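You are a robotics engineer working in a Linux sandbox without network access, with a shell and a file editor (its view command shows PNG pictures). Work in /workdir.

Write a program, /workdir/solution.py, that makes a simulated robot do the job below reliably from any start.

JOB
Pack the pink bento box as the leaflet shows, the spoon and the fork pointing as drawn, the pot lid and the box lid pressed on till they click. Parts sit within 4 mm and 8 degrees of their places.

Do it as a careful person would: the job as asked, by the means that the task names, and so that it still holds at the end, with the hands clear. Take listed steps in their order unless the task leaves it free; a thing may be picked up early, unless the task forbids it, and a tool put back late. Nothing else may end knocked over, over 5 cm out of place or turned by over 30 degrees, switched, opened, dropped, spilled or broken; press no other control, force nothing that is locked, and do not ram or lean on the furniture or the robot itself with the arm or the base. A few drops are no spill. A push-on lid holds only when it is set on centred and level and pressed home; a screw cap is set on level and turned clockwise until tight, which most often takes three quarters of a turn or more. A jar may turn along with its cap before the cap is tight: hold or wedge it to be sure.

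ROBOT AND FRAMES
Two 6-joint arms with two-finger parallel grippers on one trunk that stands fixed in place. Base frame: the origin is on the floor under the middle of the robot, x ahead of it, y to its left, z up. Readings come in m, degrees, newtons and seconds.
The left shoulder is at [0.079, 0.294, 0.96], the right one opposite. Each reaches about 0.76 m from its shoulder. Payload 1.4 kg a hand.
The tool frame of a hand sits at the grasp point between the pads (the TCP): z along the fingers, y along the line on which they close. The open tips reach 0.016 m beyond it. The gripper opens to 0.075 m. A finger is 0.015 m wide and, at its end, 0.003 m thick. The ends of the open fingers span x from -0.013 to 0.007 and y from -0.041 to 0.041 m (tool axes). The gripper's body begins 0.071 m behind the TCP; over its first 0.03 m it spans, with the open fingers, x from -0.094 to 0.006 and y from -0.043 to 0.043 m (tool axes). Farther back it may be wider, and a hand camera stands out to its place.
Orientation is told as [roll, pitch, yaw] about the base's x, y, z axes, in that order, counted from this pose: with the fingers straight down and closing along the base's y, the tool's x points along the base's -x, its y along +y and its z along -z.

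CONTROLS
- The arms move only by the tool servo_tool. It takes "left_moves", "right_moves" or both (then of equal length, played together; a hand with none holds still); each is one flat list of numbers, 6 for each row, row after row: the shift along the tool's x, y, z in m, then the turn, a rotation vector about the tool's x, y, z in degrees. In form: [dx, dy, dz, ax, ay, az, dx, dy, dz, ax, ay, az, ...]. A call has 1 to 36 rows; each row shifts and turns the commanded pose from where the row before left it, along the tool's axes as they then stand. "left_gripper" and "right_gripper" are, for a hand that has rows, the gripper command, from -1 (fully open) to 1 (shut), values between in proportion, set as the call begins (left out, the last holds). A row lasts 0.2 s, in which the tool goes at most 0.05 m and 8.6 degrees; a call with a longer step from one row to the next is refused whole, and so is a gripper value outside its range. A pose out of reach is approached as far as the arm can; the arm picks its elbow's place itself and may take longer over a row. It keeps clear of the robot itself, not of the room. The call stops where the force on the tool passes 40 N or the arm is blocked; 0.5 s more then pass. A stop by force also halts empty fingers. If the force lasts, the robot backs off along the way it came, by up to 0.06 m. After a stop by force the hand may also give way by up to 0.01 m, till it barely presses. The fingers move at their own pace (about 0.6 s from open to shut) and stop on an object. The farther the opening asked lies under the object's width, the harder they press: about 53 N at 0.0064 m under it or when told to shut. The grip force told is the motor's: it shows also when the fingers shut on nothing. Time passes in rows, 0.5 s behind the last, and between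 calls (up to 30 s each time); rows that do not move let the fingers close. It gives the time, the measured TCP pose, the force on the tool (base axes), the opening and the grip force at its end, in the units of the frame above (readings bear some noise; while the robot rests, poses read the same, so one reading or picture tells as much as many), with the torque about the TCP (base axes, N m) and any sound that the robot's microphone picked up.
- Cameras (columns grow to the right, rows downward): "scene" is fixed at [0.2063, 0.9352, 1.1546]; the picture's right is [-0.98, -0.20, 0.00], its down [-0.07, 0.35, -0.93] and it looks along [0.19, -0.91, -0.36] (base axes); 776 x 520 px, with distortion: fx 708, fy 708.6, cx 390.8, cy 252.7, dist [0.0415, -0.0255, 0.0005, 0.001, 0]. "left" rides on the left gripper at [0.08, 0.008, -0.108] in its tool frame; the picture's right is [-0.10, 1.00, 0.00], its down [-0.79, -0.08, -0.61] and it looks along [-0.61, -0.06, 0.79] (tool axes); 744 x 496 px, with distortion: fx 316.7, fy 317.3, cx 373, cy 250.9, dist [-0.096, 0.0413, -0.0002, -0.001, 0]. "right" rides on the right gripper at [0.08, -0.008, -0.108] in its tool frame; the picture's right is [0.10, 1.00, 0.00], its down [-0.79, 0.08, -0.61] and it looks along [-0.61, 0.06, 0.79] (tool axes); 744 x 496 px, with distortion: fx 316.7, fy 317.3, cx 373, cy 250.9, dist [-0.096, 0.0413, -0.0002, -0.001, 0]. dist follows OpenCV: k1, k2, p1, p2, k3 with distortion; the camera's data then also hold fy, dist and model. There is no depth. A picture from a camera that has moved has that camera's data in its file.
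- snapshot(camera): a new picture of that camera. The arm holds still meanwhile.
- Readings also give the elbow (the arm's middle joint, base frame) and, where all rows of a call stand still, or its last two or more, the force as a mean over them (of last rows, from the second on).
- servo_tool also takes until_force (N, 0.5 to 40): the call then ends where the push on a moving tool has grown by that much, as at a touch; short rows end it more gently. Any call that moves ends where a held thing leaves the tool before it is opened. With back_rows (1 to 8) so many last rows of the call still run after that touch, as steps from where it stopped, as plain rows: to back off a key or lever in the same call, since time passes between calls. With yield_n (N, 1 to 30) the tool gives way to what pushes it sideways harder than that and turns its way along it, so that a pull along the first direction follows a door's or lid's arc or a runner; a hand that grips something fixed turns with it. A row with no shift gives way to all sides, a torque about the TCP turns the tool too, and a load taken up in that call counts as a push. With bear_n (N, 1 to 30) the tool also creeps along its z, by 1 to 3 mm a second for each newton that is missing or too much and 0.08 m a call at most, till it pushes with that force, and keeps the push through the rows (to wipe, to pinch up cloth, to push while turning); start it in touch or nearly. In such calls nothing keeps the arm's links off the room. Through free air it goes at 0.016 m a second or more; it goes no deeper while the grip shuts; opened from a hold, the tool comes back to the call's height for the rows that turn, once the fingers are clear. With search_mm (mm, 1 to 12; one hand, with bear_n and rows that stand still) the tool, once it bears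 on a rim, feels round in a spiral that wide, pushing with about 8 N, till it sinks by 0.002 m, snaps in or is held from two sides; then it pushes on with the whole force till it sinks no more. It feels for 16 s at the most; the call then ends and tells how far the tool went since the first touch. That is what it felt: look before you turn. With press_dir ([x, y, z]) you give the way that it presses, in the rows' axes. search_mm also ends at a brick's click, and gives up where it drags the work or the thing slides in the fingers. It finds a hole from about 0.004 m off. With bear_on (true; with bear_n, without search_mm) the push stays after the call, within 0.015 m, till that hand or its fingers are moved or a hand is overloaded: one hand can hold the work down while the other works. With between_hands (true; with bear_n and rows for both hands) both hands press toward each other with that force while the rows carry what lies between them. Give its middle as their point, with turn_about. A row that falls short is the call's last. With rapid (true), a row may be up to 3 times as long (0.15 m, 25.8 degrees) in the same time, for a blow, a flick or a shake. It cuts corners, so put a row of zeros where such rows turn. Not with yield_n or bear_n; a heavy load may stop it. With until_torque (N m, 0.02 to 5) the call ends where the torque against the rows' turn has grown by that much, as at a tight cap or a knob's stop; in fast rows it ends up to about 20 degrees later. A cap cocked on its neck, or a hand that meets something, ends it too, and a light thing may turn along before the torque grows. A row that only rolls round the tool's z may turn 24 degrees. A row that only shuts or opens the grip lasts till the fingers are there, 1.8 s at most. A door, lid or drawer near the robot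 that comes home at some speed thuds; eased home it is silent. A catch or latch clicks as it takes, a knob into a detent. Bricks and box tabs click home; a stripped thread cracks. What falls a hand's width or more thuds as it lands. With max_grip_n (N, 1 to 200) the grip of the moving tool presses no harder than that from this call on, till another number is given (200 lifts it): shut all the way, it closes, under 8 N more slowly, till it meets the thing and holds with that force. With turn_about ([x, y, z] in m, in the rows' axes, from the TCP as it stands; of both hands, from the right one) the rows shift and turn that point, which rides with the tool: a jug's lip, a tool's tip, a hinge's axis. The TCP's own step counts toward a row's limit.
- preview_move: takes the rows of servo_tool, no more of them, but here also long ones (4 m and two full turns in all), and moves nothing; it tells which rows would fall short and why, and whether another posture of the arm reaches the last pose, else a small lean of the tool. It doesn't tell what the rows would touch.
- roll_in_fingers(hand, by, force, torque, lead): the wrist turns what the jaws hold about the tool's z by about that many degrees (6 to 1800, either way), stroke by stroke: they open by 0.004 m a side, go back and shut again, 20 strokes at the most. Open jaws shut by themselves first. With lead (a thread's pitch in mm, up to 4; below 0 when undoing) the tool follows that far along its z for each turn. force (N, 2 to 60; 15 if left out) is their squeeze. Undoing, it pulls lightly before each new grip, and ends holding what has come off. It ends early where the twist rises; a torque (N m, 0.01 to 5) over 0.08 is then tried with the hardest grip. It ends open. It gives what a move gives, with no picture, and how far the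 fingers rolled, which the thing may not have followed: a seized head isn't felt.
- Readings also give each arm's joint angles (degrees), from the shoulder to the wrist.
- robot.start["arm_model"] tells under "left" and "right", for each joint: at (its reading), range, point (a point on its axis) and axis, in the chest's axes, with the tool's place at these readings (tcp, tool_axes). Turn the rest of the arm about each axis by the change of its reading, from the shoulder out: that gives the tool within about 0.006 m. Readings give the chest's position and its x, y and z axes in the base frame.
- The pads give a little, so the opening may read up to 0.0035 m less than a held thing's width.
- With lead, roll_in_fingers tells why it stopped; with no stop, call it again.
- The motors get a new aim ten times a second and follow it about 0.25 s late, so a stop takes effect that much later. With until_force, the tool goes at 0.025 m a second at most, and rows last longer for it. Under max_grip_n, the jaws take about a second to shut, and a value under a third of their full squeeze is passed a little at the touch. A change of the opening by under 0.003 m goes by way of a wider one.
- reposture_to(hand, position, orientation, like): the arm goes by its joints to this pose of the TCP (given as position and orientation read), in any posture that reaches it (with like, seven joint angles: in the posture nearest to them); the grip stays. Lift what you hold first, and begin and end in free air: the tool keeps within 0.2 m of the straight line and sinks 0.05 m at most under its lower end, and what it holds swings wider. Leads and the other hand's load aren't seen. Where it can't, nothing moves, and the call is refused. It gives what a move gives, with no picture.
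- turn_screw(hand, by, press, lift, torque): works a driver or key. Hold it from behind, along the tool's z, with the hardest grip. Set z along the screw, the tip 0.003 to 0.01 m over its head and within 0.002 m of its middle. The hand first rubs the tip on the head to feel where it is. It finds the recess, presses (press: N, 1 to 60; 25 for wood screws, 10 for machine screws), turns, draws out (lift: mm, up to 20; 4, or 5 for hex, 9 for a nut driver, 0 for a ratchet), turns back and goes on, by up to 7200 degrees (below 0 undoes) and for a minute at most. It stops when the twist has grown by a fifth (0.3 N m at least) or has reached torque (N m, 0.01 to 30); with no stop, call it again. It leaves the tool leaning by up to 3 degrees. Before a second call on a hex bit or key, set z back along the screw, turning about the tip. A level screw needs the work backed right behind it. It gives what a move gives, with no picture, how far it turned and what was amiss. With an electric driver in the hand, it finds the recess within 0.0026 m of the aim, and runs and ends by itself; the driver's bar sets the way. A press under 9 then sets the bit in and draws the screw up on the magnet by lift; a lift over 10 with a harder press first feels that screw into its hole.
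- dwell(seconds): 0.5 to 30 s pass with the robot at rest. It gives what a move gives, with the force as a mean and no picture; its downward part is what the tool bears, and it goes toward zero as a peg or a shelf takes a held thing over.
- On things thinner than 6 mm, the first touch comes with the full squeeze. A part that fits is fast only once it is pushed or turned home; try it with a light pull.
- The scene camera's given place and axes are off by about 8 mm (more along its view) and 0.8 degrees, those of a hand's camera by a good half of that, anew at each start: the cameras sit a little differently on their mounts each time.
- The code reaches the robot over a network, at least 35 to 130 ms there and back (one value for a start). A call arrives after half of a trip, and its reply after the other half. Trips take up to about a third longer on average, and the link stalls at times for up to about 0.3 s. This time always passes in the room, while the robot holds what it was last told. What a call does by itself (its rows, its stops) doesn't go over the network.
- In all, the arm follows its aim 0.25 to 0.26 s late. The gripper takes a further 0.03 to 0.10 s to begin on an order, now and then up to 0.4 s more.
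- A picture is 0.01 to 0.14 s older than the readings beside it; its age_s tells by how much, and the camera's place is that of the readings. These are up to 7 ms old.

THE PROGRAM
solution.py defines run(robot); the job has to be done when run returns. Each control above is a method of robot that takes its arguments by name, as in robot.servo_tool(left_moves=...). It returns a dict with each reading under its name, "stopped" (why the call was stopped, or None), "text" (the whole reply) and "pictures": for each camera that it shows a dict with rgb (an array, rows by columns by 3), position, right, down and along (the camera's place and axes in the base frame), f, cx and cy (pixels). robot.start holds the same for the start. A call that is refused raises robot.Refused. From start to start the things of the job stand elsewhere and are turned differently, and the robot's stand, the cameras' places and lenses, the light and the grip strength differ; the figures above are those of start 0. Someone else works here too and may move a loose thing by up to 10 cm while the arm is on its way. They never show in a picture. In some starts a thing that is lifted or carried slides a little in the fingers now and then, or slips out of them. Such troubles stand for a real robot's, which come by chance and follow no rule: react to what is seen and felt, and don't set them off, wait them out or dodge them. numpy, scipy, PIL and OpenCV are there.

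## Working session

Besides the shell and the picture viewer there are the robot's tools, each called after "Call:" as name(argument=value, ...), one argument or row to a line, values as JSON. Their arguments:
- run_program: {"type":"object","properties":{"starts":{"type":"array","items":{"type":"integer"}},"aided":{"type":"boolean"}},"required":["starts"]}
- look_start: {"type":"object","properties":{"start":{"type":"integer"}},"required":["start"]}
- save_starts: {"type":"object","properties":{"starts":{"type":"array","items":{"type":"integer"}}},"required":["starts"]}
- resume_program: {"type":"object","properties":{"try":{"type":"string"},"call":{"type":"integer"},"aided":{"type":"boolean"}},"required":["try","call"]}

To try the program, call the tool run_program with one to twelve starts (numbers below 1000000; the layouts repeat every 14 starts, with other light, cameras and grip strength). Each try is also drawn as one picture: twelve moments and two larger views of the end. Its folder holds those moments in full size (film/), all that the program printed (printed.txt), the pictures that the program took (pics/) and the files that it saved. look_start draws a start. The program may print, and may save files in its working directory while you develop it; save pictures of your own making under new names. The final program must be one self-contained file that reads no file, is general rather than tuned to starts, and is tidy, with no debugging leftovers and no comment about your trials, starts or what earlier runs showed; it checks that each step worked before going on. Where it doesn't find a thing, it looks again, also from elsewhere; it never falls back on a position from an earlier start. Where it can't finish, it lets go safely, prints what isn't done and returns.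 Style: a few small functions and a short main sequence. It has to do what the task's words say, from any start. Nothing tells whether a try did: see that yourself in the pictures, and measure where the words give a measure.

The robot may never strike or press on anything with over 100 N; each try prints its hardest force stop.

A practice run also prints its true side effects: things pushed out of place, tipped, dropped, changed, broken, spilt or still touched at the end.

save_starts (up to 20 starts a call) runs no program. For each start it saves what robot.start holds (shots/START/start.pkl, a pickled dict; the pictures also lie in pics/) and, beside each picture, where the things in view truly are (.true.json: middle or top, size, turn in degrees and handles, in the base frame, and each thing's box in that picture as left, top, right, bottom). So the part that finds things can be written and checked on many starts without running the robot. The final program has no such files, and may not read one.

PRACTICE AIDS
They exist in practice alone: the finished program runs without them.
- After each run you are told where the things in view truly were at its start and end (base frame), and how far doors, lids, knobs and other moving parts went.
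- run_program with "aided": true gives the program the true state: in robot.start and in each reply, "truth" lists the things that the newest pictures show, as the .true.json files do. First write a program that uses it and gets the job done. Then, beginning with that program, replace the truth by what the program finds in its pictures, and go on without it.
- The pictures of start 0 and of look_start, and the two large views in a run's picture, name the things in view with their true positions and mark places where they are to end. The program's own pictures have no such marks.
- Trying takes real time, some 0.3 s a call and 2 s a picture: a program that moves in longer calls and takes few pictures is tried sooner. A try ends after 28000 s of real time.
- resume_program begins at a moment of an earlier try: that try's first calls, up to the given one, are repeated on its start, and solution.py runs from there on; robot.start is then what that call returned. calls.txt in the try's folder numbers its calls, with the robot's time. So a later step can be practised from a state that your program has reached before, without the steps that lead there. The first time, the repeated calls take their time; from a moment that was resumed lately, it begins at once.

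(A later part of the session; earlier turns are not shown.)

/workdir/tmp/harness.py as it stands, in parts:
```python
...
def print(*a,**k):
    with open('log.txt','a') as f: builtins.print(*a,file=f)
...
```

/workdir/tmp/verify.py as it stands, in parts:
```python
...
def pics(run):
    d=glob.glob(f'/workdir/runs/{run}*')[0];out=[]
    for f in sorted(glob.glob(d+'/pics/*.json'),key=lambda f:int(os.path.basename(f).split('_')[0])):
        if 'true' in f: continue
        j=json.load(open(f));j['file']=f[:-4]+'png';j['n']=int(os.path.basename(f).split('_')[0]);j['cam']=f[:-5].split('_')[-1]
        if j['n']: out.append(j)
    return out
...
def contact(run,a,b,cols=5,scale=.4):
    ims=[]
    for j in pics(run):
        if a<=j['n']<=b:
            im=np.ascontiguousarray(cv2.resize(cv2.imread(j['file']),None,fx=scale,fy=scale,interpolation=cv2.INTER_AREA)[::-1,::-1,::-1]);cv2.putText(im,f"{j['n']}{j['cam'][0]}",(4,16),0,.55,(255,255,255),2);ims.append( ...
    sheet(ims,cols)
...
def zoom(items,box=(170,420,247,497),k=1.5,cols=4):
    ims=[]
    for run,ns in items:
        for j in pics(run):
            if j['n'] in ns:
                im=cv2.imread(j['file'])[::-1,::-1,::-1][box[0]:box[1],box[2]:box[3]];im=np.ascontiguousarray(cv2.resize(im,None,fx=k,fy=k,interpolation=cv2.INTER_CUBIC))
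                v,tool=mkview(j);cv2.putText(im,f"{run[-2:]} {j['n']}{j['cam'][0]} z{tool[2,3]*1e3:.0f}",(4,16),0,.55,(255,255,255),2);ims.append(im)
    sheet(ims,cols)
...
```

```bash
cd /workdir; cmp solution.py tmp/final_v5.py && echo same; ls; ls tmp | head -80; sed -n 1,80p tmp/verify.py
```

```text
same
pics
runs
shots
solution.py
start0
tmp
R.npy
a.txt
arms14.pkl
arms15.pkl
arms16.pkl
arms17.pkl
arms18.pkl
arms19.pkl
b.txt
base.py
base2.py
bias.pkl
build.py
c1.py
c2.py
c3.py
c4.py
c5.py
cal.py
cal2.py
cal3.py
cal_a.pkl
cal_b.pkl
det14.pkl
det17.pkl
dev.py
e1.py
e2.py
e30.py
e31.py
e32.py
e33.py
e50.py
e51.py
e51.tmpl
e52.py
e52.tmpl
e53.py
e54.py
e54.tmpl
e55.py
e56.py
e60.py
e61.py
e62.py
ed.py
exp.py
exp_head.py
final_v1.py
final_v2.py
final_v3.py
final_v4.py
final_v5.py
finger.pkl
finger.py
fit0.py
harness.py
i1.pkl
i2.pkl
kin.py
land_015.pkl
land_018.pkl
land_019_start16.pkl
land_019_start17.pkl
land_019_start19.pkl
leaf.pkl
leaf.py
leaf2.py
lst.py
m0.png
m1.png
m1.py
m2.png
m2.py
models.py
mont.py
o0.txt
o1.txt
o2.txt
obs.pkl
from dev import *
import json,os
def pics(run):
    d=glob.glob(f'/workdir/runs/{run}*')[0];out=[]
    for f in sorted(glob.glob(d+'/pics/*.json'),key=lambda f:int(os.path.basename(f).split('_')[0])):
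        if 'true' in f: continue
        j=json.load(open(f));j['file']=f[:-4]+'png';j['n']=int(os.path.basename(f).split('_')[0]);j['cam']=f[:-5].split('_')[-1]
        if j['n']: out.append(j)
    return out
def mkview(j,gains=1):
    j=dict(j,rgb=cv2.imread(j['file'])[...,::-1]);P=frame(*j['position']);P[:3,:3]=Rotation.from_matrix(np.c_[j['right'],j['down'],j['along']]).as_matrix()
    A=mkarms();a=[x for x in A if x.name==j['cam']][0];v=View(j,P,gains);tool=P@inv(a.mount)
    parts=[apply(tool,p) for p in hand_parts(OPEN)];parts=[p for p in parts if apply(inv(P),p)[:,2].min()>.01]
    v.blockers=np.array([solid(p) for p in parts])
    for p in parts: v.hide(p)
    return v,tool
def gains_of(js,cam):
    v,_=mkview([j for j in js if j['cam']==cam][0]);side=1 if cam=='left' else -1
    table=np.array(list(product(np.arange(.33,.7,.005),np.arange(-.3,.55,.005)*side,[TABLE])))
    c=v.read(v.rgb,v.project(table[v.sees(table)]));c=c[tint(c[None],'wood')[0]>.5];g=WOOD/np.median(c/c[:,:1],0);return g/g.max()
def contact(run,a,b,cols=5,scale=.4):
    ims=[]
    for j in pics(run):
        if a<=j['n']<=b:
            im=np.ascontiguousarray(cv2.resize(cv2.imread(j['file']),None,fx=scale,fy=scale,interpolation=cv2.INTER_AREA)[::-1,::-1,::-1]);cv2.putText(im,f"{j['n']}{j['cam'][0]}",(4,16),0,.55,(255,255,255),2);ims.append(im)
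    sheet(ims,cols)
def measure(run):
    js=pics(run);G={c:gains_of(js,c) for c in('left','right')};res={};ims={}
    for j in js[::-1]:
        if abs(j['position'][2]-.978)>.022: continue
        v,tool=mkview(j,G[j['cam']])
        if abs(angles_of(tool)[1]-7)>5.5 or abs(tool[2,3]-.878)>.02: continue
        h=np.radians(angles_of(tool)[0]);c=tool[:2,3]+.04*np.r_[np.cos(h),np.sin(h)]
        F=[fit(v,KINDS['box'].edges,frame(c[0]+dx,c[1]+dy,TABLE,yaw=180+y),doubt(20,15,4,8),12) for y in(-12,0,12) for dx,dy in((0,0),(-.012,0),(.012,0))]
        f=max(F,key=quality)
        if quality(f)<.5: continue
        sc=Scene(R0);box=Thing('box',like(f.pose,frame(yaw=180),180));sc.things=[box];box.pose=refit(sc,v,box,doubt(3,3,1,1),reach=6).pose
        def ev(steps):
            sc.things=[box]+[Thing(s.name,box.pose@place_of(s)) for s in steps];out=[]
            for s,t in zip(steps,sc.things[1:]):
                f=refit(sc,v,t,doubt(4 if s.name in LOOSE else 1,.2,.2,2));m=inv(box.pose)@f.pose
                out.append((s.name,f.score,f.seen,(m-place_of(s))[:2,3]*1e3,wrap(yaw_of(m)-s.yaw,t.kind.period or 1e-9)))
            return out
        if 'top' not in res:
            o=ev(STEPS[10:13])
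            if min(x[1] for x in o[1:])>.4: res['top']=(j['n'],o[1:]);ims['top']=crop(v,box.pose,box.kind.edges[1:2],330,f'{run[-2:]} {j["n"]}',pad=1.0)
            continue
        o=ev(STEPS[:10])
        if o[9][1]>.35 and o[8][1]>.4:
            res['in']=(j['n'],o[2:6]+o[7:]);ims['in']=crop(v,box.pose,box.kind.edges[1:2],330,f'{run[-2:]} {j["n"]}',pad=1.0);break
    print(run,' | '.join(f"{n}: "+' '.join(f"{x[0].replace(' ','')} {norm(x[3]):.1f}"+(f'/{x[4]:.0f}°' if k=='top' else '')+('' if x[1]>.4 else f'?{x[1]:.2f}') for x in o) for k,(n,o) in res.items()),flush=True)
    return [ims.get(k,np.zeros((330,330,3),'u1')) for k in('in','top')]
def zoom(items,box=(170,420,247,497),k=1.5,cols=4):
    ims=[]
    for run,ns in items:
        for j in pics(run):
            if j['n'] in ns:
                im=cv2.imread(j['file'])[::-1,::-1,::-1][box[0]:box[1],box[2]:box[3]];im=np.ascontiguousarray(cv2.resize(im,None,fx=k,fy=k,interpolation=cv2.INTER_CUBIC))
                v,tool=mkview(j);cv2.putText(im,f"{run[-2:]} {j['n']}{j['cam'][0]} z{tool[2,3]*1e3:.0f}",(4,16),0,.55,(255,255,255),2);ims.append(im)
    sheet(ims,cols)
if __name__=='__main__':
    ims=[]
    for r in sys.argv[1:]:
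        for d in sorted(glob.glob(f'/workdir/runs/{r}*')): ims+=measure(d.split('/')[-1])
    sheet(ims,4)
```

```bash
cd /workdir/tmp; export OMP_NUM_THREADS=1 OPENBLAS_NUM_THREADS=1; (time python verify.py 064_start123 064_start127 064_start132 064_start133 064_start126 064_start131) 2>&1 | tail -12; cat /workdir/runs/064_start128*/printed.txt; ls /workdir/runs/064_start128*/pics | grep png | wc -l
```

```text
064_start123 561: fork 2.4/-0° spoon 2.1/1° | 474: roll 0.6 roll 0.6 roll 2.5 roll 1.4 cup 0.6 potlid 1.3 tomato 0.3
064_start127 592: fork 1.2/-0° spoon 2.8/1° | 495: roll 0.6 roll 1.9 roll 1.6 roll 2.4 cup 1.1 potlid 1.8 tomato 1.7
064_start132 575: fork 0.3/-0° spoon 1.7/0° | 445: roll 2.5 roll 1.4 roll 1.3 roll 1.2 cup 2.5 potlid 1.7 tomato 2.4
064_start133 591: fork 2.3/0° spoon 1.7/1° | 505: roll 1.3 roll 1.7 roll 0.9 roll 2.2 cup 0.8 potlid 1.2 tomato 0.4
064_start126 573: fork 1.5/-1° spoon 0.4/0° | 486: roll 0.9 roll 2.0 roll 1.3 roll 1.2 cup 1.6 potlid 1.6 tomato 1.5
064_start131 583: fork 1.9/-1° spoon 1.5/0° | 497: roll 1.4 roll 1.4 roll 1.2 roll 1.2 cup 2.1 potlid 2.5 tomato 1.5

real	0m30.883s
user	0m30.024s
sys	0m0.595s
Trying again: the long divider does not slip in.
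Trying again: the long divider has met something.
Trying again: the long divider has met something.
Trying again: the long divider has met something.
Trying again: the long divider has met something.
Trying again: the long divider has met something.
Trying again: the long divider does not get to its place.
Trying again: the long divider has met something.
Trying again: the long divider has met something.
Trying again: the long divider has met something.
Trying again: the long divider has met something.
Trying again: the long divider has met something.
Trying again: the long divider has met something.
Trying again: the long divider is not where it was.
Trying again: the long divider is not where it was.
Trying again: the long divider is not where it was.
Trying again: the long divider is not where it was.
Trying again: the long divider is not where it was.
Trying again: the long divider is not where it was.
Trying again: the long divider is not where it was.
Stopped: the long divider could not be brought to its place. Not packed: long divider, short divider, roll, roll, roll, roll, pot, cup, pot lid, tomato, deck, fork, spoon, lid
90
```

View /workdir/tmp/m0.png

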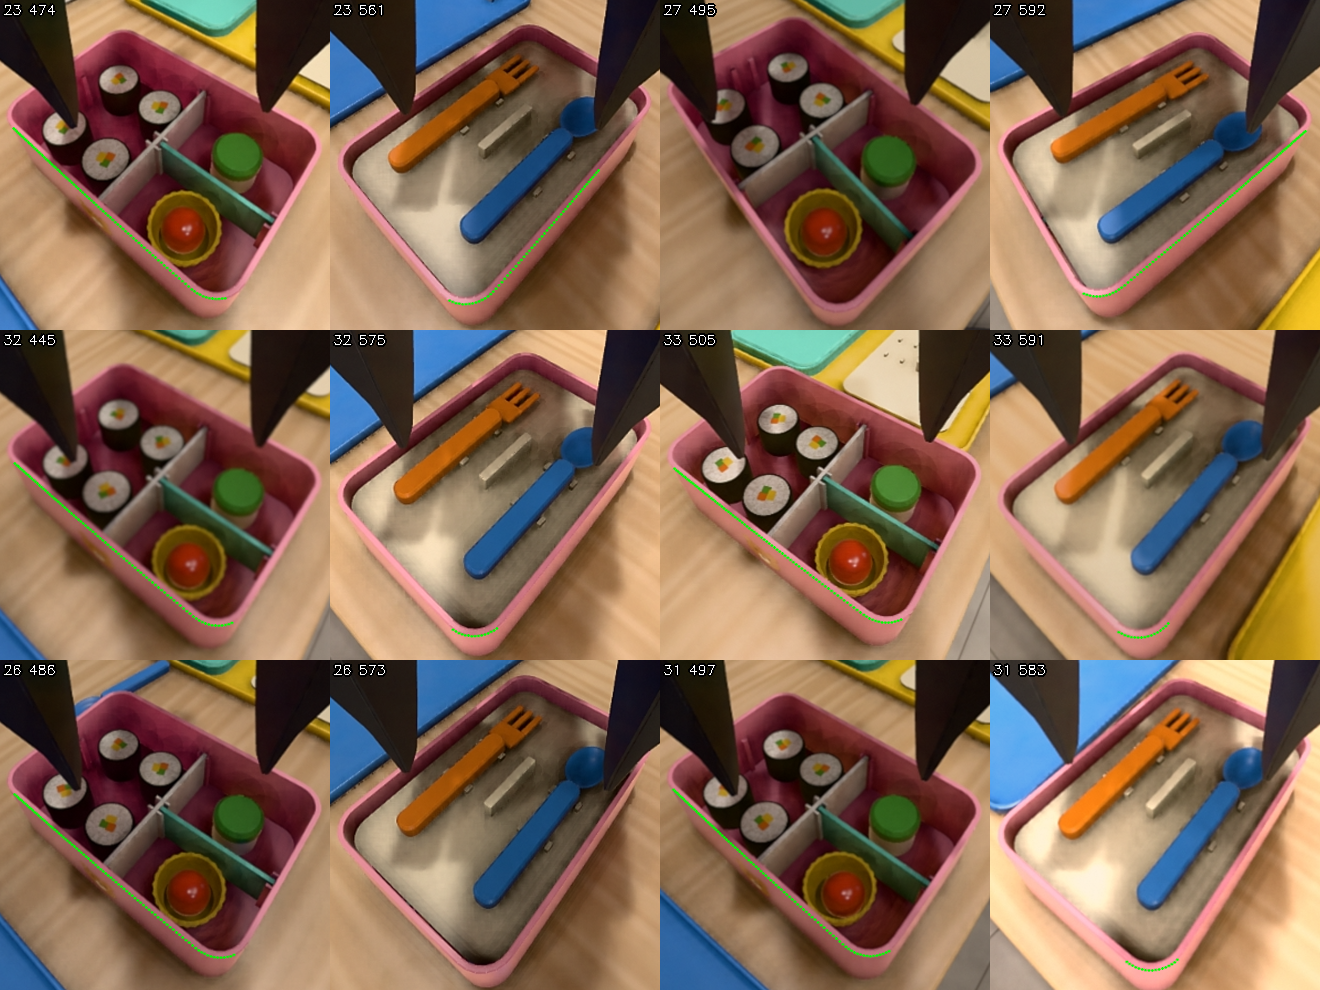

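```bash
cd /workdir/tmp; export OMP_NUM_THREADS=1 OPENBLAS_NUM_THREADS=1; python - <<'E'
from verify import *
js=pics('064_start128');print([(j['n'],j['cam'][0]) for j in js])
contact('064_start128',js[6]['n'],js[41]['n'],cols=6,scale=.36)
E
ls /workdir/runs/064_start128*; ls /workdir/runs/064_start127*
```

```text
[(4, 'l'), (6, 'l'), (9, 'l'), (11, 'l'), (14, 'l'), (16, 'l'), (19, 'l'), (23, 'r'), (26, 'r'), (29, 'r'), (31, 'r'), (34, 'r'), (36, 'r'), (39, 'r'), (43, 'r'), (47, 'r'), (57, 'r'), (61, 'r'), (75, 'l'), (79, 'l'), (84, 'l'), (93, 'l'), (100, 'l'), (105, 'l'), (109, 'l'), (117, 'l'), (124, 'l'), (132, 'l'), (141, 'l'), (149, 'l'), (158, 'l'), (167, 'l'), (178, 'l'), (188, 'l'), (201, 'l'), (212, 'l'), (223, 'l'), (232, 'l'), (242, 'l'), (252, 'l'), (264, 'r'), (266, 'r'), (269, 'l'), (272, 'r'), (276, 'l'), (279, 'r'), (282, 'l'), (285, 'l'), (288, 'l'), (291, 'l'), (293, 'l'), (295, 'l'), (297, 'l'), (300, 'l'), (302, 'l'), (305, 'l'), (308, 'r'), (310, 'r'), (312, 'r'), (314, 'r'), (317, 'r'), (319, 'r'), (321, 'r'), (323, 'r'), (325, 'r'), (327, 'r'), (332, 'r'), (335, 'r'), (340, 'l'), (343, 'r'), (347, 'r'), (353, 'l'), (356, 'r'), (358, 'r'), (365, 'l'), (368, 'r'), (371, 'r'), (378, 'l'), (381, 'r'), (384, 'r'), (389, 'l'), (392, 'l'), (394, 'l'), (397, 'l'), (400, 'r'), (402, 'r'), (406, 'l')]
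calls.txt
film
film.png
pics
printed.txt
solution.py
calls.txt
film
film.png
pics
printed.txt
solution.py
```

View /workdir/tmp/m0.png

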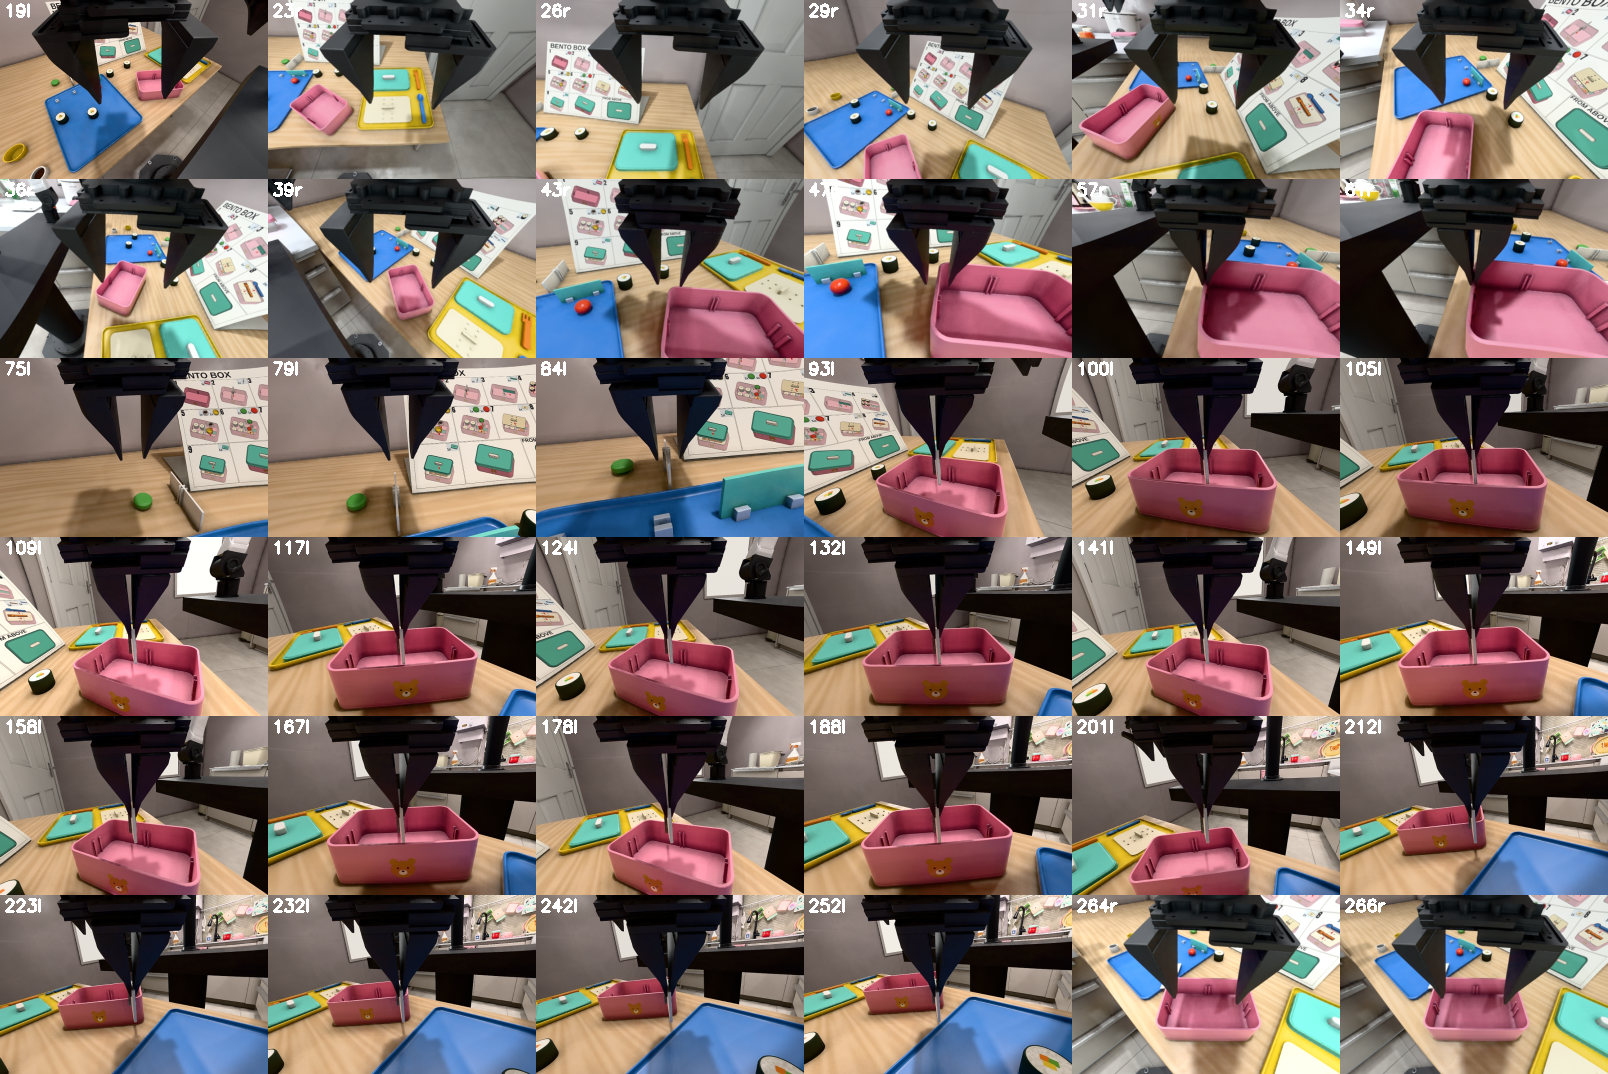

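```bash
cd /workdir/tmp; export OMP_NUM_THREADS=1 OPENBLAS_NUM_THREADS=1; python - <<'E'
from verify import *
zoom([('064_start128',[84,93,100,105,109,117,124,132])],box=(140,470,222,522),k=1.3,cols=4)
E
sed -n 84,135p /workdir/runs/064_start128*/calls.txt | cut -c1-220; grep -n "^def \|^class " /workdir/solution.py | sed -n 60,140p
```

```text
84 157.1 s servo_tool
85 158.4 s servo_tool
86 158.5 s snapshot
87 160.5 s servo_tool
88 162.1 s servo_tool
89 163.8 s servo_tool
90 163.9 s snapshot
91 165.3 s servo_tool
92 166.3 s servo_tool
93 167.4 s servo_tool
94 168.8 s servo_tool
95 170.5 s servo_tool
96 171.5 s servo_tool
97 171.7 s snapshot
98 173.0 s servo_tool
99 174.0 s servo_tool
100 175.5 s servo_tool
101 177.1 s servo_tool
102 180.2 s servo_tool
103 180.3 s snapshot
104 181.6 s servo_tool
105 182.6 s servo_tool
106 183.7 s servo_tool
107 185.1 s servo_tool
108 186.8 s servo_tool
109 187.8 s servo_tool
110 187.9 s snapshot
111 189.9 s servo_tool
112 190.8 s servo_tool
113 191.9 s servo_tool
114 193.1 s servo_tool
115 196.1 s servo_tool
116 197.0 s servo_tool
117 202.1 s servo_tool
118 202.2 s snapshot
119 203.6 s servo_tool
120 204.7 s servo_tool
121 205.7 s servo_tool
122 207.4 s servo_tool
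123 209.6 s servo_tool
124 210.7 s servo_tool
125 210.8 s snapshot
126 212.4 s servo_tool
127 213.4 s servo_tool
128 214.7 s servo_tool
129 215.5 s servo_tool
130 219.1 s servo_tool
131 220.0 s servo_tool
132 225.5 s servo_tool
133 225.6 s snapshot
134 227.0 s servo_tool
135 228.1 s servo_tool
1051:def pick(scene, thing, way):
1099:class Carry:
1212:def settle(carry, height=2):
1223:def lay(carry, aside=0):
1232:def lay_roll(carry):
1237:def lay_in_cup(carry):
1242:def slot(carry, across, height, guided=True):
1271:def slot_long(carry):
1280:def slot_short(carry):
1289:def lay_cutlery(carry):
1295:def clicked(arm):
1299:def press_home(carry, forces):
1307:def cap_pot(carry):
1325:def hook_in(carry, height, side):
1340:def arrive_beside(carry, height):
1347:def nest_deck(carry):
1356:def close_box(carry):
1386:def place_of(step):
1390:def look_closer(scene, views, name):
1401:def survey(scene):
1416:def search(scene, thing):
1433:def bring(scene, thing, place, set_down, box=None):
1457:def station_box(scene):
1471:def inspect(scene, arm, places):
1486:def shift(scene, thing, miss):
1507:def needed_shifts(scene, misses):
1521:def pack(scene, step):
1539:def run(robot):
```

View /workdir/tmp/m0.png

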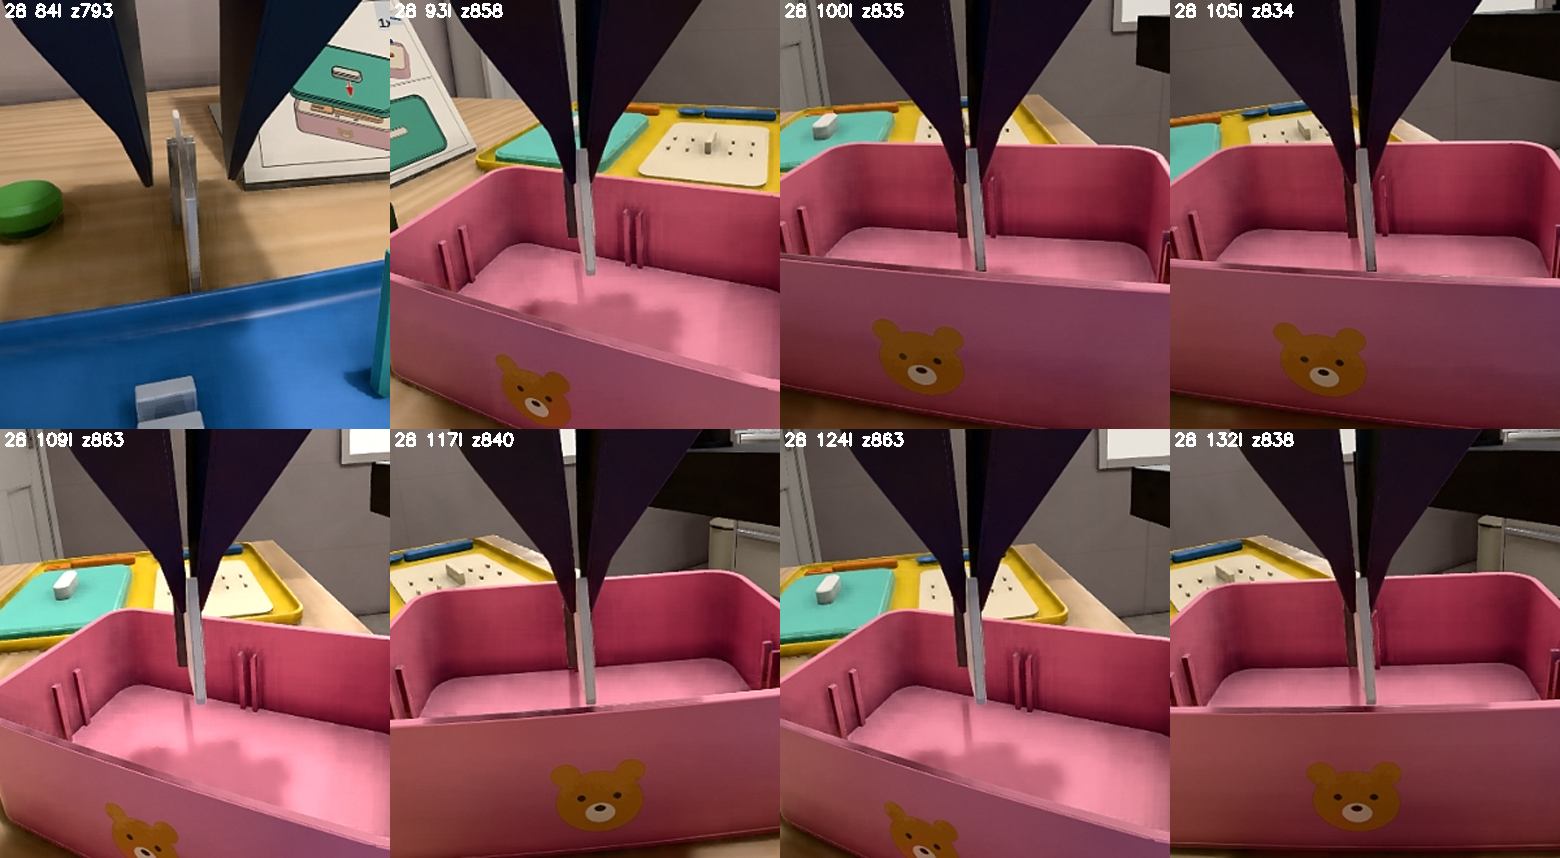

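```bash
cd /workdir; sed -n 1051,1290p solution.py; sed -n 1430,1550p solution.py; cat tmp/replay.py | head -60; cat tmp/truth.py
```

```text
def pick(scene, thing, way):
    """Grips the thing and gives its pose in the tool's frame. What lies in the box is found by way of the box."""
    arm, grasp, planned = way.arm, way.turn @ way.grasp, thing.pose
    least_bend = min(26, arm.posture(planned @ grasp).bend - 4)
    sink = thing.kind.size[2] * (1 - way.turn[2, 2])  # the mm by which its top sinks as the fingers tip it
    thing.tried.append(planned @ grasp)
    arm.other.park()
    if 'divider' in thing.name and not thing.box:
        sides = [raised(planned @ frame(y=y) @ grasp, HOVER + 0.02) for y in (0.09, -0.09)]
        arm.travel(min(sides, key=lambda tool: norm(tool[:3, 3] - arm.base)), opening=way.opening)
        spot(scene, arm.view(), thing)
        arm.follow(raised(planned @ grasp, HOVER))
    else:
        arm.travel(raised(planned @ grasp, HOVER), opening=way.opening)
    for heights, leeway, close in (((35, 20, 8), 0.02, False), ((3 - sink, -sink), 0.008, True)):
        view = arm.view()
        if thing.box and close:
            seen = track(scene, view, thing.box)
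        else:
            seen = spot(scene, view, thing.box or thing, 0.27 if close else 0.4)
        if not seen or norm(step_of(inv(planned) @ thing.pose) / [leeway, leeway, 1, 1, 1, 0.3]) > 1:
            raise Trouble(f'the {thing.name} is not where it was')
        planned = thing.pose
        if arm.posture(planned @ grasp).bend < least_bend:
            raise Stretched(f'the {thing.name} is farther away than it seemed')
        for height in heights:
            if not arm.descend(raised(planned @ grasp, height * MM), touching=close):
                raise Trouble(f'the hand has met something over the {thing.name}')
    slid = step_of(inv(arm.pose) @ planned @ grasp) * [1, 0, 1, 0, 1, 0]
    for wider in (11, 4) * int(sink > 2):  # a quick grip would flick it out
        arm.send([STILL] * 2, way.width + wider * MM)
    arm.send([STILL] * 2, 0, max_grip_n=HOLDS[thing.name].force)
    if not holds(way):
        arm.send([STILL] * 2, way.opening)
        raise Trouble(f'the {thing.name} was not gripped')
    thing.rest_in(None)
    return motion(slid) @ inv(way.grasp)


# ---------------------------------------------------------------- carrying

RIM = 0.058
NUDGES = (0, 1.3, -1.3, 2.6, -2.6, 0)  # the mm by which one attempt after the other aims aside
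# How a thing may sit off in the fingers, and how many pixels that makes: as gripped, shifted, or turned
SLIDES = [(np.diag(np.r_[np.array([shift, 0.4, shift]) * MM, np.radians([0.4, turn, 0.4])] ** 2), reach)
          for shift, turn, reach in ((1.2, 1, 6), (5, 1, 24), (5, 10, 24))]


class Carry:
    """A thing on its way to a place, which is given in the frame of the box or else of the base.

    Offsets from the place are in mm and degrees, along and about the axes of that frame.
    """

    def __init__(self, scene, thing, way, place, box=None):
        self.scene, self.thing, self.way, self.arm, self.place, self.box = scene, thing, way, way.arm, place, box
        self.gripped = self.held = None
        self.nudge = 0

    @property
    def goal(self):
        return self.box.pose @ self.place if self.box else self.place

    @property
    def axes(self):
        axes = self.box.pose.copy() if self.box else np.eye(4)
        axes[:3, 3] = self.goal[:3, 3]
        return axes

    @property
    def offset(self):
        step = step_of(inv(self.axes) @ self.arm.pose @ self.held @ inv(self.goal) @ self.axes)
        return np.r_[step[:3] / MM, np.degrees(step[3:])]

    def tool(self, x=0, y=0, z=0, **angles):
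        return self.axes @ frame(x * MM, y * MM, z * MM, **angles) @ inv(self.axes) @ self.goal @ inv(self.held)

    def take(self):
        self.gripped = self.held = pick(self.scene, self.thing, self.way)

    def check(self, done):
        self.thing.pose = self.arm.pose @ self.held
        if not holds(self.way):
            raise Trouble(f'the {self.thing.name} slipped out')
        return done

    def lift(self):
        for height in (0.015, HOVER - 0.015):
            self.check(self.arm.follow(raised(self.arm.pose, height), stride=0.015))

    def go(self, touching=False, push=0, **offset):
        return self.check(self.arm.follow(self.tool(**offset), stride=0.015, touching=touching, push=push))

    def lower(self, *heights, **offset):
        for height in heights:
            self.go(z=height, **offset)
            if self.offset[2] > height + 6:
                raise Blocked(f'the {self.thing.name} has met something')

    def find_in_hand(self, view, margin):
        """A slide is believed if it fits better by the margin. Dividers are seen edge-on and show none."""
        tool, in_pads = self.arm.pose, inv(PADS) @ self.gripped
        edges = [edge._replace(corners=apply(in_pads, edge.corners)) for edge in self.thing.kind.edges]
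        others = [self.scene.solids(tool[:3, 3], 0.15, self.thing)]
        best = firm = None
        for prior, reach in SLIDES[:1] if 'divider' in self.thing.name else SLIDES:
            found = fit(view, edges, tool @ PADS, prior, reach, others)
            firm = firm or found
            if not best or found.score > max(best.score + margin, 0.45):
                best = found
        if best.score > 0.4:
            self.held = inv(tool) @ best.pose @ in_pads
        if best is not firm:
            self.gripped = self.held
        self.thing.pose = tool @ self.held

    def look(self, first=False):
        """Measures how the thing sits in the hand, and where the box is."""
        view = self.arm.view()
        self.find_in_hand(view, 0.12 if first else 0.22)
        if self.box and not (spot if first else track)(self.scene, view, self.box):
            raise Blocked('the box is not where it was')

    def arrive(self, **offset):
        self.lift()
        offset.setdefault('z', (RIM - self.place[2, 3]) / MM + 15 if self.box else 30)
        self.check(self.arm.travel(self.tool(**offset)))
        self.look(first=True)
        return offset['z']

    def release(self):
        self.arm.follow(self.arm.pose, touching=True)
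        self.thing.pose, self.held = levelled(self.goal), None
        self.thing.rest_in(self.box)
        if 'divider' in self.thing.name and not self.box:  # it comes to rest between the pads before they leave it
            self.arm.send([STILL], self.way.width + 3 * MM)
        self.arm.send([STILL] * 2, self.way.width + HOLDS[self.thing.name].let_go * MM)
        self.arm.follow(self.arm.pose @ frame(z=-0.02), stride=0.01)
        self.arm.follow(raised(self.arm.pose, HOVER - 0.015))

    def deliver(self, set_down):
        for self.nudge in NUDGES:
            try:
                return set_down(self)
            except Blocked as trouble:
                print(f'Trying again: {trouble}.')
        raise Trouble(f'the {self.thing.name} does not get to its place')

    def give_up(self):
        """Frees the hand; what it still holds is set down where there is room."""
        if self.held is not None and holds(self.way):
            near = self.thing.pose[:3, 3] + 0.12 * unit(self.arm.base - self.thing.pose[:3, 3])
            self.box, self.place = None, free_pose(self.scene, self.thing, [yaw_of(self.thing.pose)], near[:2])
            with suppress(Trouble):
                return self.deliver(lay)
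            return self.release()
        self.arm.follow(raised(self.arm.pose, HOVER))


# ---------------------------------------------------------------- setting down

def settle(carry, height=2):
    """Lets go once the thing is right over its place; lifts it a little where it seems to drag."""
    for leeway, lift in ((1, 0), (1.2, 0), (1.3, 4), (1.5, 0), (1.8, 4), (2, 0)):
        if lift:
            carry.go(z=height + lift)
        carry.go(touching=True, z=height)
        if norm(carry.offset[:2]) < leeway and carry.offset[2] < height + 1.5:
            break
    carry.release()


def lay(carry, aside=0):
    height = carry.arrive(x=aside)
    carry.lower(*np.linspace(height - 5, 25, 3), x=aside)
    carry.look()
    carry.lower(19, x=aside / 2)
    carry.lower(13, 8)
    settle(carry)


def lay_roll(carry):
    """On the way down it keeps away from the wall or divider beside its place."""
    lay(carry, 3 if carry.place[0, 3] < -0.043 else -3)


def lay_in_cup(carry):
    carry.place[:2, 3] = (carry.place + carry.scene.named('cup')[0].place)[:2, 3] / 2
    lay(carry)


def slot(carry, across, height, guided=True):
    """Feels a thing in between ribs or pegs of this height.

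    Across them lies the box's x (0) or y (1). Lengthwise, the walls may guide it.
    """
    def aim(sideways, slope=0):
        place = np.where(np.arange(2) == across, sideways, carry.offset[:2] * guided)
        return {'x': place[0], 'y': place[1], ('roll', 'pitch')[across]: slope}

    carry.go(z=height + 11, **aim(0))
    carry.look()
    line, slope = aim(carry.nudge), 0
    carry.lower(height + 7, height + 4, **line)
    for z in np.arange(height - 8, -3, -10):
        carry.go(touching=True, z=z, **line)
        for other in (3, -3):  # what is not quite level wedges between the walls
            if z + 6 < carry.offset[2] < height - 4:
                slope = other
                carry.go(touching=True, z=z, **aim(carry.offset[across], slope))
        if carry.offset[2] > z + 6:
            break
        line = aim(carry.offset[across], slope)
    carry.look()
    if carry.offset[2] > height / 2.6 + 1 or abs(carry.offset[across]) > 3.5:
        raise Blocked(f'the {carry.thing.name} does not slip in')
    carry.go(touching=True, z=-3, **aim(carry.offset[across], slope))
    carry.release()


def slot_long(carry):
    """It goes in askew, so that the walls centre it as it is turned straight."""
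    height = carry.arrive(yaw=28)
    carry.lower(height - 5, height - 11, 46, yaw=28)
    carry.go(touching=True, z=45, yaw=12)
    carry.go(touching=True, z=45)
    slot(carry, 0, 35)


def slot_short(carry):
    """It is first brought against the end wall."""
    height = carry.arrive(x=-9)
    carry.lower(height - 5, height - 11, 46, x=-9)
    carry.go(touching=True, z=46, x=-1)
    carry.go(touching=True, z=46, x=4.5)
    slot(carry, 1, 35)


def lay_cutlery(carry):
    height = carry.arrive()
    scene.let_rest(thing)


def bring(scene, thing, place, set_down, box=None):
    """Brings a thing to a place, by way of a stop where one grip will not do for both."""
    for _ in range(8):
        move, stop = plan(scene, thing, *((box.pose @ place, 'place') if box else (place, 'stop')))
        if move.cost == np.inf:
            raise Trouble(f'the {thing.name} is out of reach')
        direct = stop is None
        carry = Carry(scene, thing, move.pick, (place if direct else stop) @ move.place.turn, box if direct else None)
        try:
            carry.take()
            if direct:
                return carry.deliver(set_down)
            carry.deliver(lay)
        except Trouble as trouble:
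            print(f'Trying again: {trouble}.')
            carry.give_up()
            if box and carry.gripped is not None:
                search(scene, box)
                inspect(scene, scene.busy, scene.packed)
            if not isinstance(trouble, Stretched):
                search(scene, thing)
    raise Trouble(f'the {thing.name} could not be brought to its place')


def station_box(scene):
    """Sets the box lengthwise before the robot, where both arms are steady; small things there go aside."""
    box = scene.box
    small = [thing for thing in scene.things if thing.name in LOOSE]
    station = Thing('box', free_pose(scene, box, [180, 165, 195], STATION, small))
    for thing in small:
        if gap(np.array([block(176, 116, 18, -9, 58)]) @ inv(station.pose), thing.corners()).min() < 0.02:
            scene.things.append(station)
            aside = free_pose(scene, thing, [yaw_of(thing.pose)], (0.42, -0.25 if thing.kind.period else 0.25))
            scene.things.remove(station)
            bring(scene, thing, aside, lay)
    bring(scene, box, station.pose, lay)


def inspect(scene, arm, places):
    """Looks into the box. Gives, for each thing that is seen about at its place, by how much it misses it."""
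    box, misses = scene.box, {}
    view = view_from_above(arm, box.pose[:3, 3])
    if scene.named('lid')[0] in places or spot(scene, view, box):
        for thing, place in places.items():
            guess, (leeway, enough) = box.pose @ place, (4, 0.3) if thing.name in (*LOOSE, 'lid') else (1, 0.42)
            found = refit(scene, view, thing, doubt(leeway, 0.2, 0.2, 2), guess)
            if found.score > enough and found.seen > 0.4 and norm((found.pose - guess)[:2, 3]) < 4 * leeway * MM:
                thing.rest_in(box)
                thing.pose = like(found.pose, guess, thing.kind.period)
                misses[thing] = (thing.place - place)[:2, 3]
    return misses


def shift(scene, thing, miss):
    """Makes up for a small miss without lifting the thing out."""
    way, target = min(ways(scene, thing, thing.pose, 'pick'), key=cost_of), thing.place[:2, 3] - miss
    thing.shifts += 1
    if way.cost > 15:
        return
    carry = Carry(scene, thing, way, thing.place, scene.box)
    try:
        carry.take()
        carry.place = inv(scene.box.pose) @ way.arm.pose @ carry.held
        carry.place[:2, 3] = target
        carry.go(z=5, **dict(zip('xy', carry.offset)))
        if thing.kind.period:  # cutlery may have lain on a peg, and so sit otherwise in the hand
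            carry.look()
        carry.go(z=4)
        settle(carry)
    except Trouble as trouble:
        print(f'Trying again: {trouble}.')
        carry.give_up()


def needed_shifts(scene, misses):
    """The things to shift, each with its miss. The pot goes by its lid, and the tomato with its cup."""
    cup, tomato, pot, lid = (scene.named(name)[0] for name in ('cup', 'tomato', 'pot', 'pot lid'))
    needed = {thing: miss for thing, miss in misses.items() if norm(miss) > LOOSE.get(thing.name, np.inf) * MM}
    if lid in scene.packed:
        needed.pop(pot, None)
    if tomato in scene.packed:
        needed.pop(cup, None)
        both = [misses[thing] for thing in (cup, tomato) if thing in misses]
        if both and max(map(norm, both)) > 3 * MM and norm(np.mean(both, 0)) > MM:
            needed[cup] = np.mean(both, 0)
    return [(thing, miss) for thing, miss in needed.items() if thing.shifts < 4]


def pack(scene, step):
    box, place = scene.box, place_of(step)
    thing = min((thing for thing in scene.named(step.name) if thing not in scene.packed),
                key=lambda thing: norm((thing.pose - box.pose)[:3, 3]))
    for _ in range(3):
        bring(scene, thing, raised(place, step.drop * MM), step.set_down, box)
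        for arm in (scene.busy, scene.busy.other):
            misses = inspect(scene, arm, scene.packed | {thing: place})
            if thing in misses:
                scene.packed[thing] = place
                while needed := needed_shifts(scene, misses):
                    shift(scene, *needed[0])
                    misses = inspect(scene, scene.busy, scene.packed)
                return
        search(scene, thing)
    raise Trouble(f'the {thing.name} does not stay in its place')


def run(robot):
    scene = Scene(robot)
    try:
        survey(scene)
        station_box(scene)
        for step in STEPS:
            pack(scene, step)
        print('The box is packed and closed.')
    except Trouble as trouble:
        print(f'Stopped: {trouble}. Not packed:', ', '.join(step.name for step in STEPS[len(scene.packed):]))
    for arm in scene.arms:
        arm.park()
from verify import *
def shots_of(run,sc):
    out={};nominal=mkarms()
    for j in pics(run):
        P=frame(*j['position']);P[:3,:3]=Rotation.from_matrix(np.c_[j['right'],j['down'],j['along']]).as_matrix()
        k=j['cam']=='right';a=sc.arms[k]
        out[j['n']]=Shot(a,dict(j,rgb=cv2.imread(j['file'])[...,::-1]),{a:(P@inv(nominal[k].mount),OPEN)})
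    return out
def calibrated(run):
    sc=Scene(R0);S=shots_of(run,sc);first=list(S.values())[:14]
    for a in sc.arms: calibrate_camera(a,[s for s in first if s.arm is a])
    calibrate_arms(sc.arms,first);sc.take_stock(first)
    return sc,S
def vw(s,opening): return s.arm.view(s._replace(hands={s.arm:(s.hands[s.arm][0],opening)}))
import re,sys,numpy as np
PL={'long white divider':[(0,0)],'short teal divider':[(43.3,0)],'rice roll':[(-22.4,27.4),(-22.4,-27.4),(-63.4,27.4),(-63.4,-27.4)],'yellow fluted cup':[(43.3,-28.3)],'cherry tomato':[(43.3,-28.3)],'white sauce pot':[(43.3,28.3)],'green pot lid':[(43.3,28.3)],'cream cutlery deck':[(0,0)],'blue baby spoon':[(0,30)],'orange baby fork':[(0,-30)],'teal bento lid':[(0,0)]}
for line in open(sys.argv[1]):
    s=line.split()[0];T=[(n.strip(),np.array(eval(p)),float(y)) for n,p,y in re.findall(r'([a-z ]+) middle (\[.*?\]), turned (\S+) degrees',line)]
    _,c,y=T[0];a=np.radians(y);R=np.array([[np.cos(a),np.sin(a)],[-np.sin(a),np.cos(a)]])
    print(s,' '.join(f"{n.split()[-1]} {min(np.linalg.norm(R@(p-c)[:2]*1e3-q) for q in PL[n]):.1f}" for n,p,_ in T if n in PL))
```

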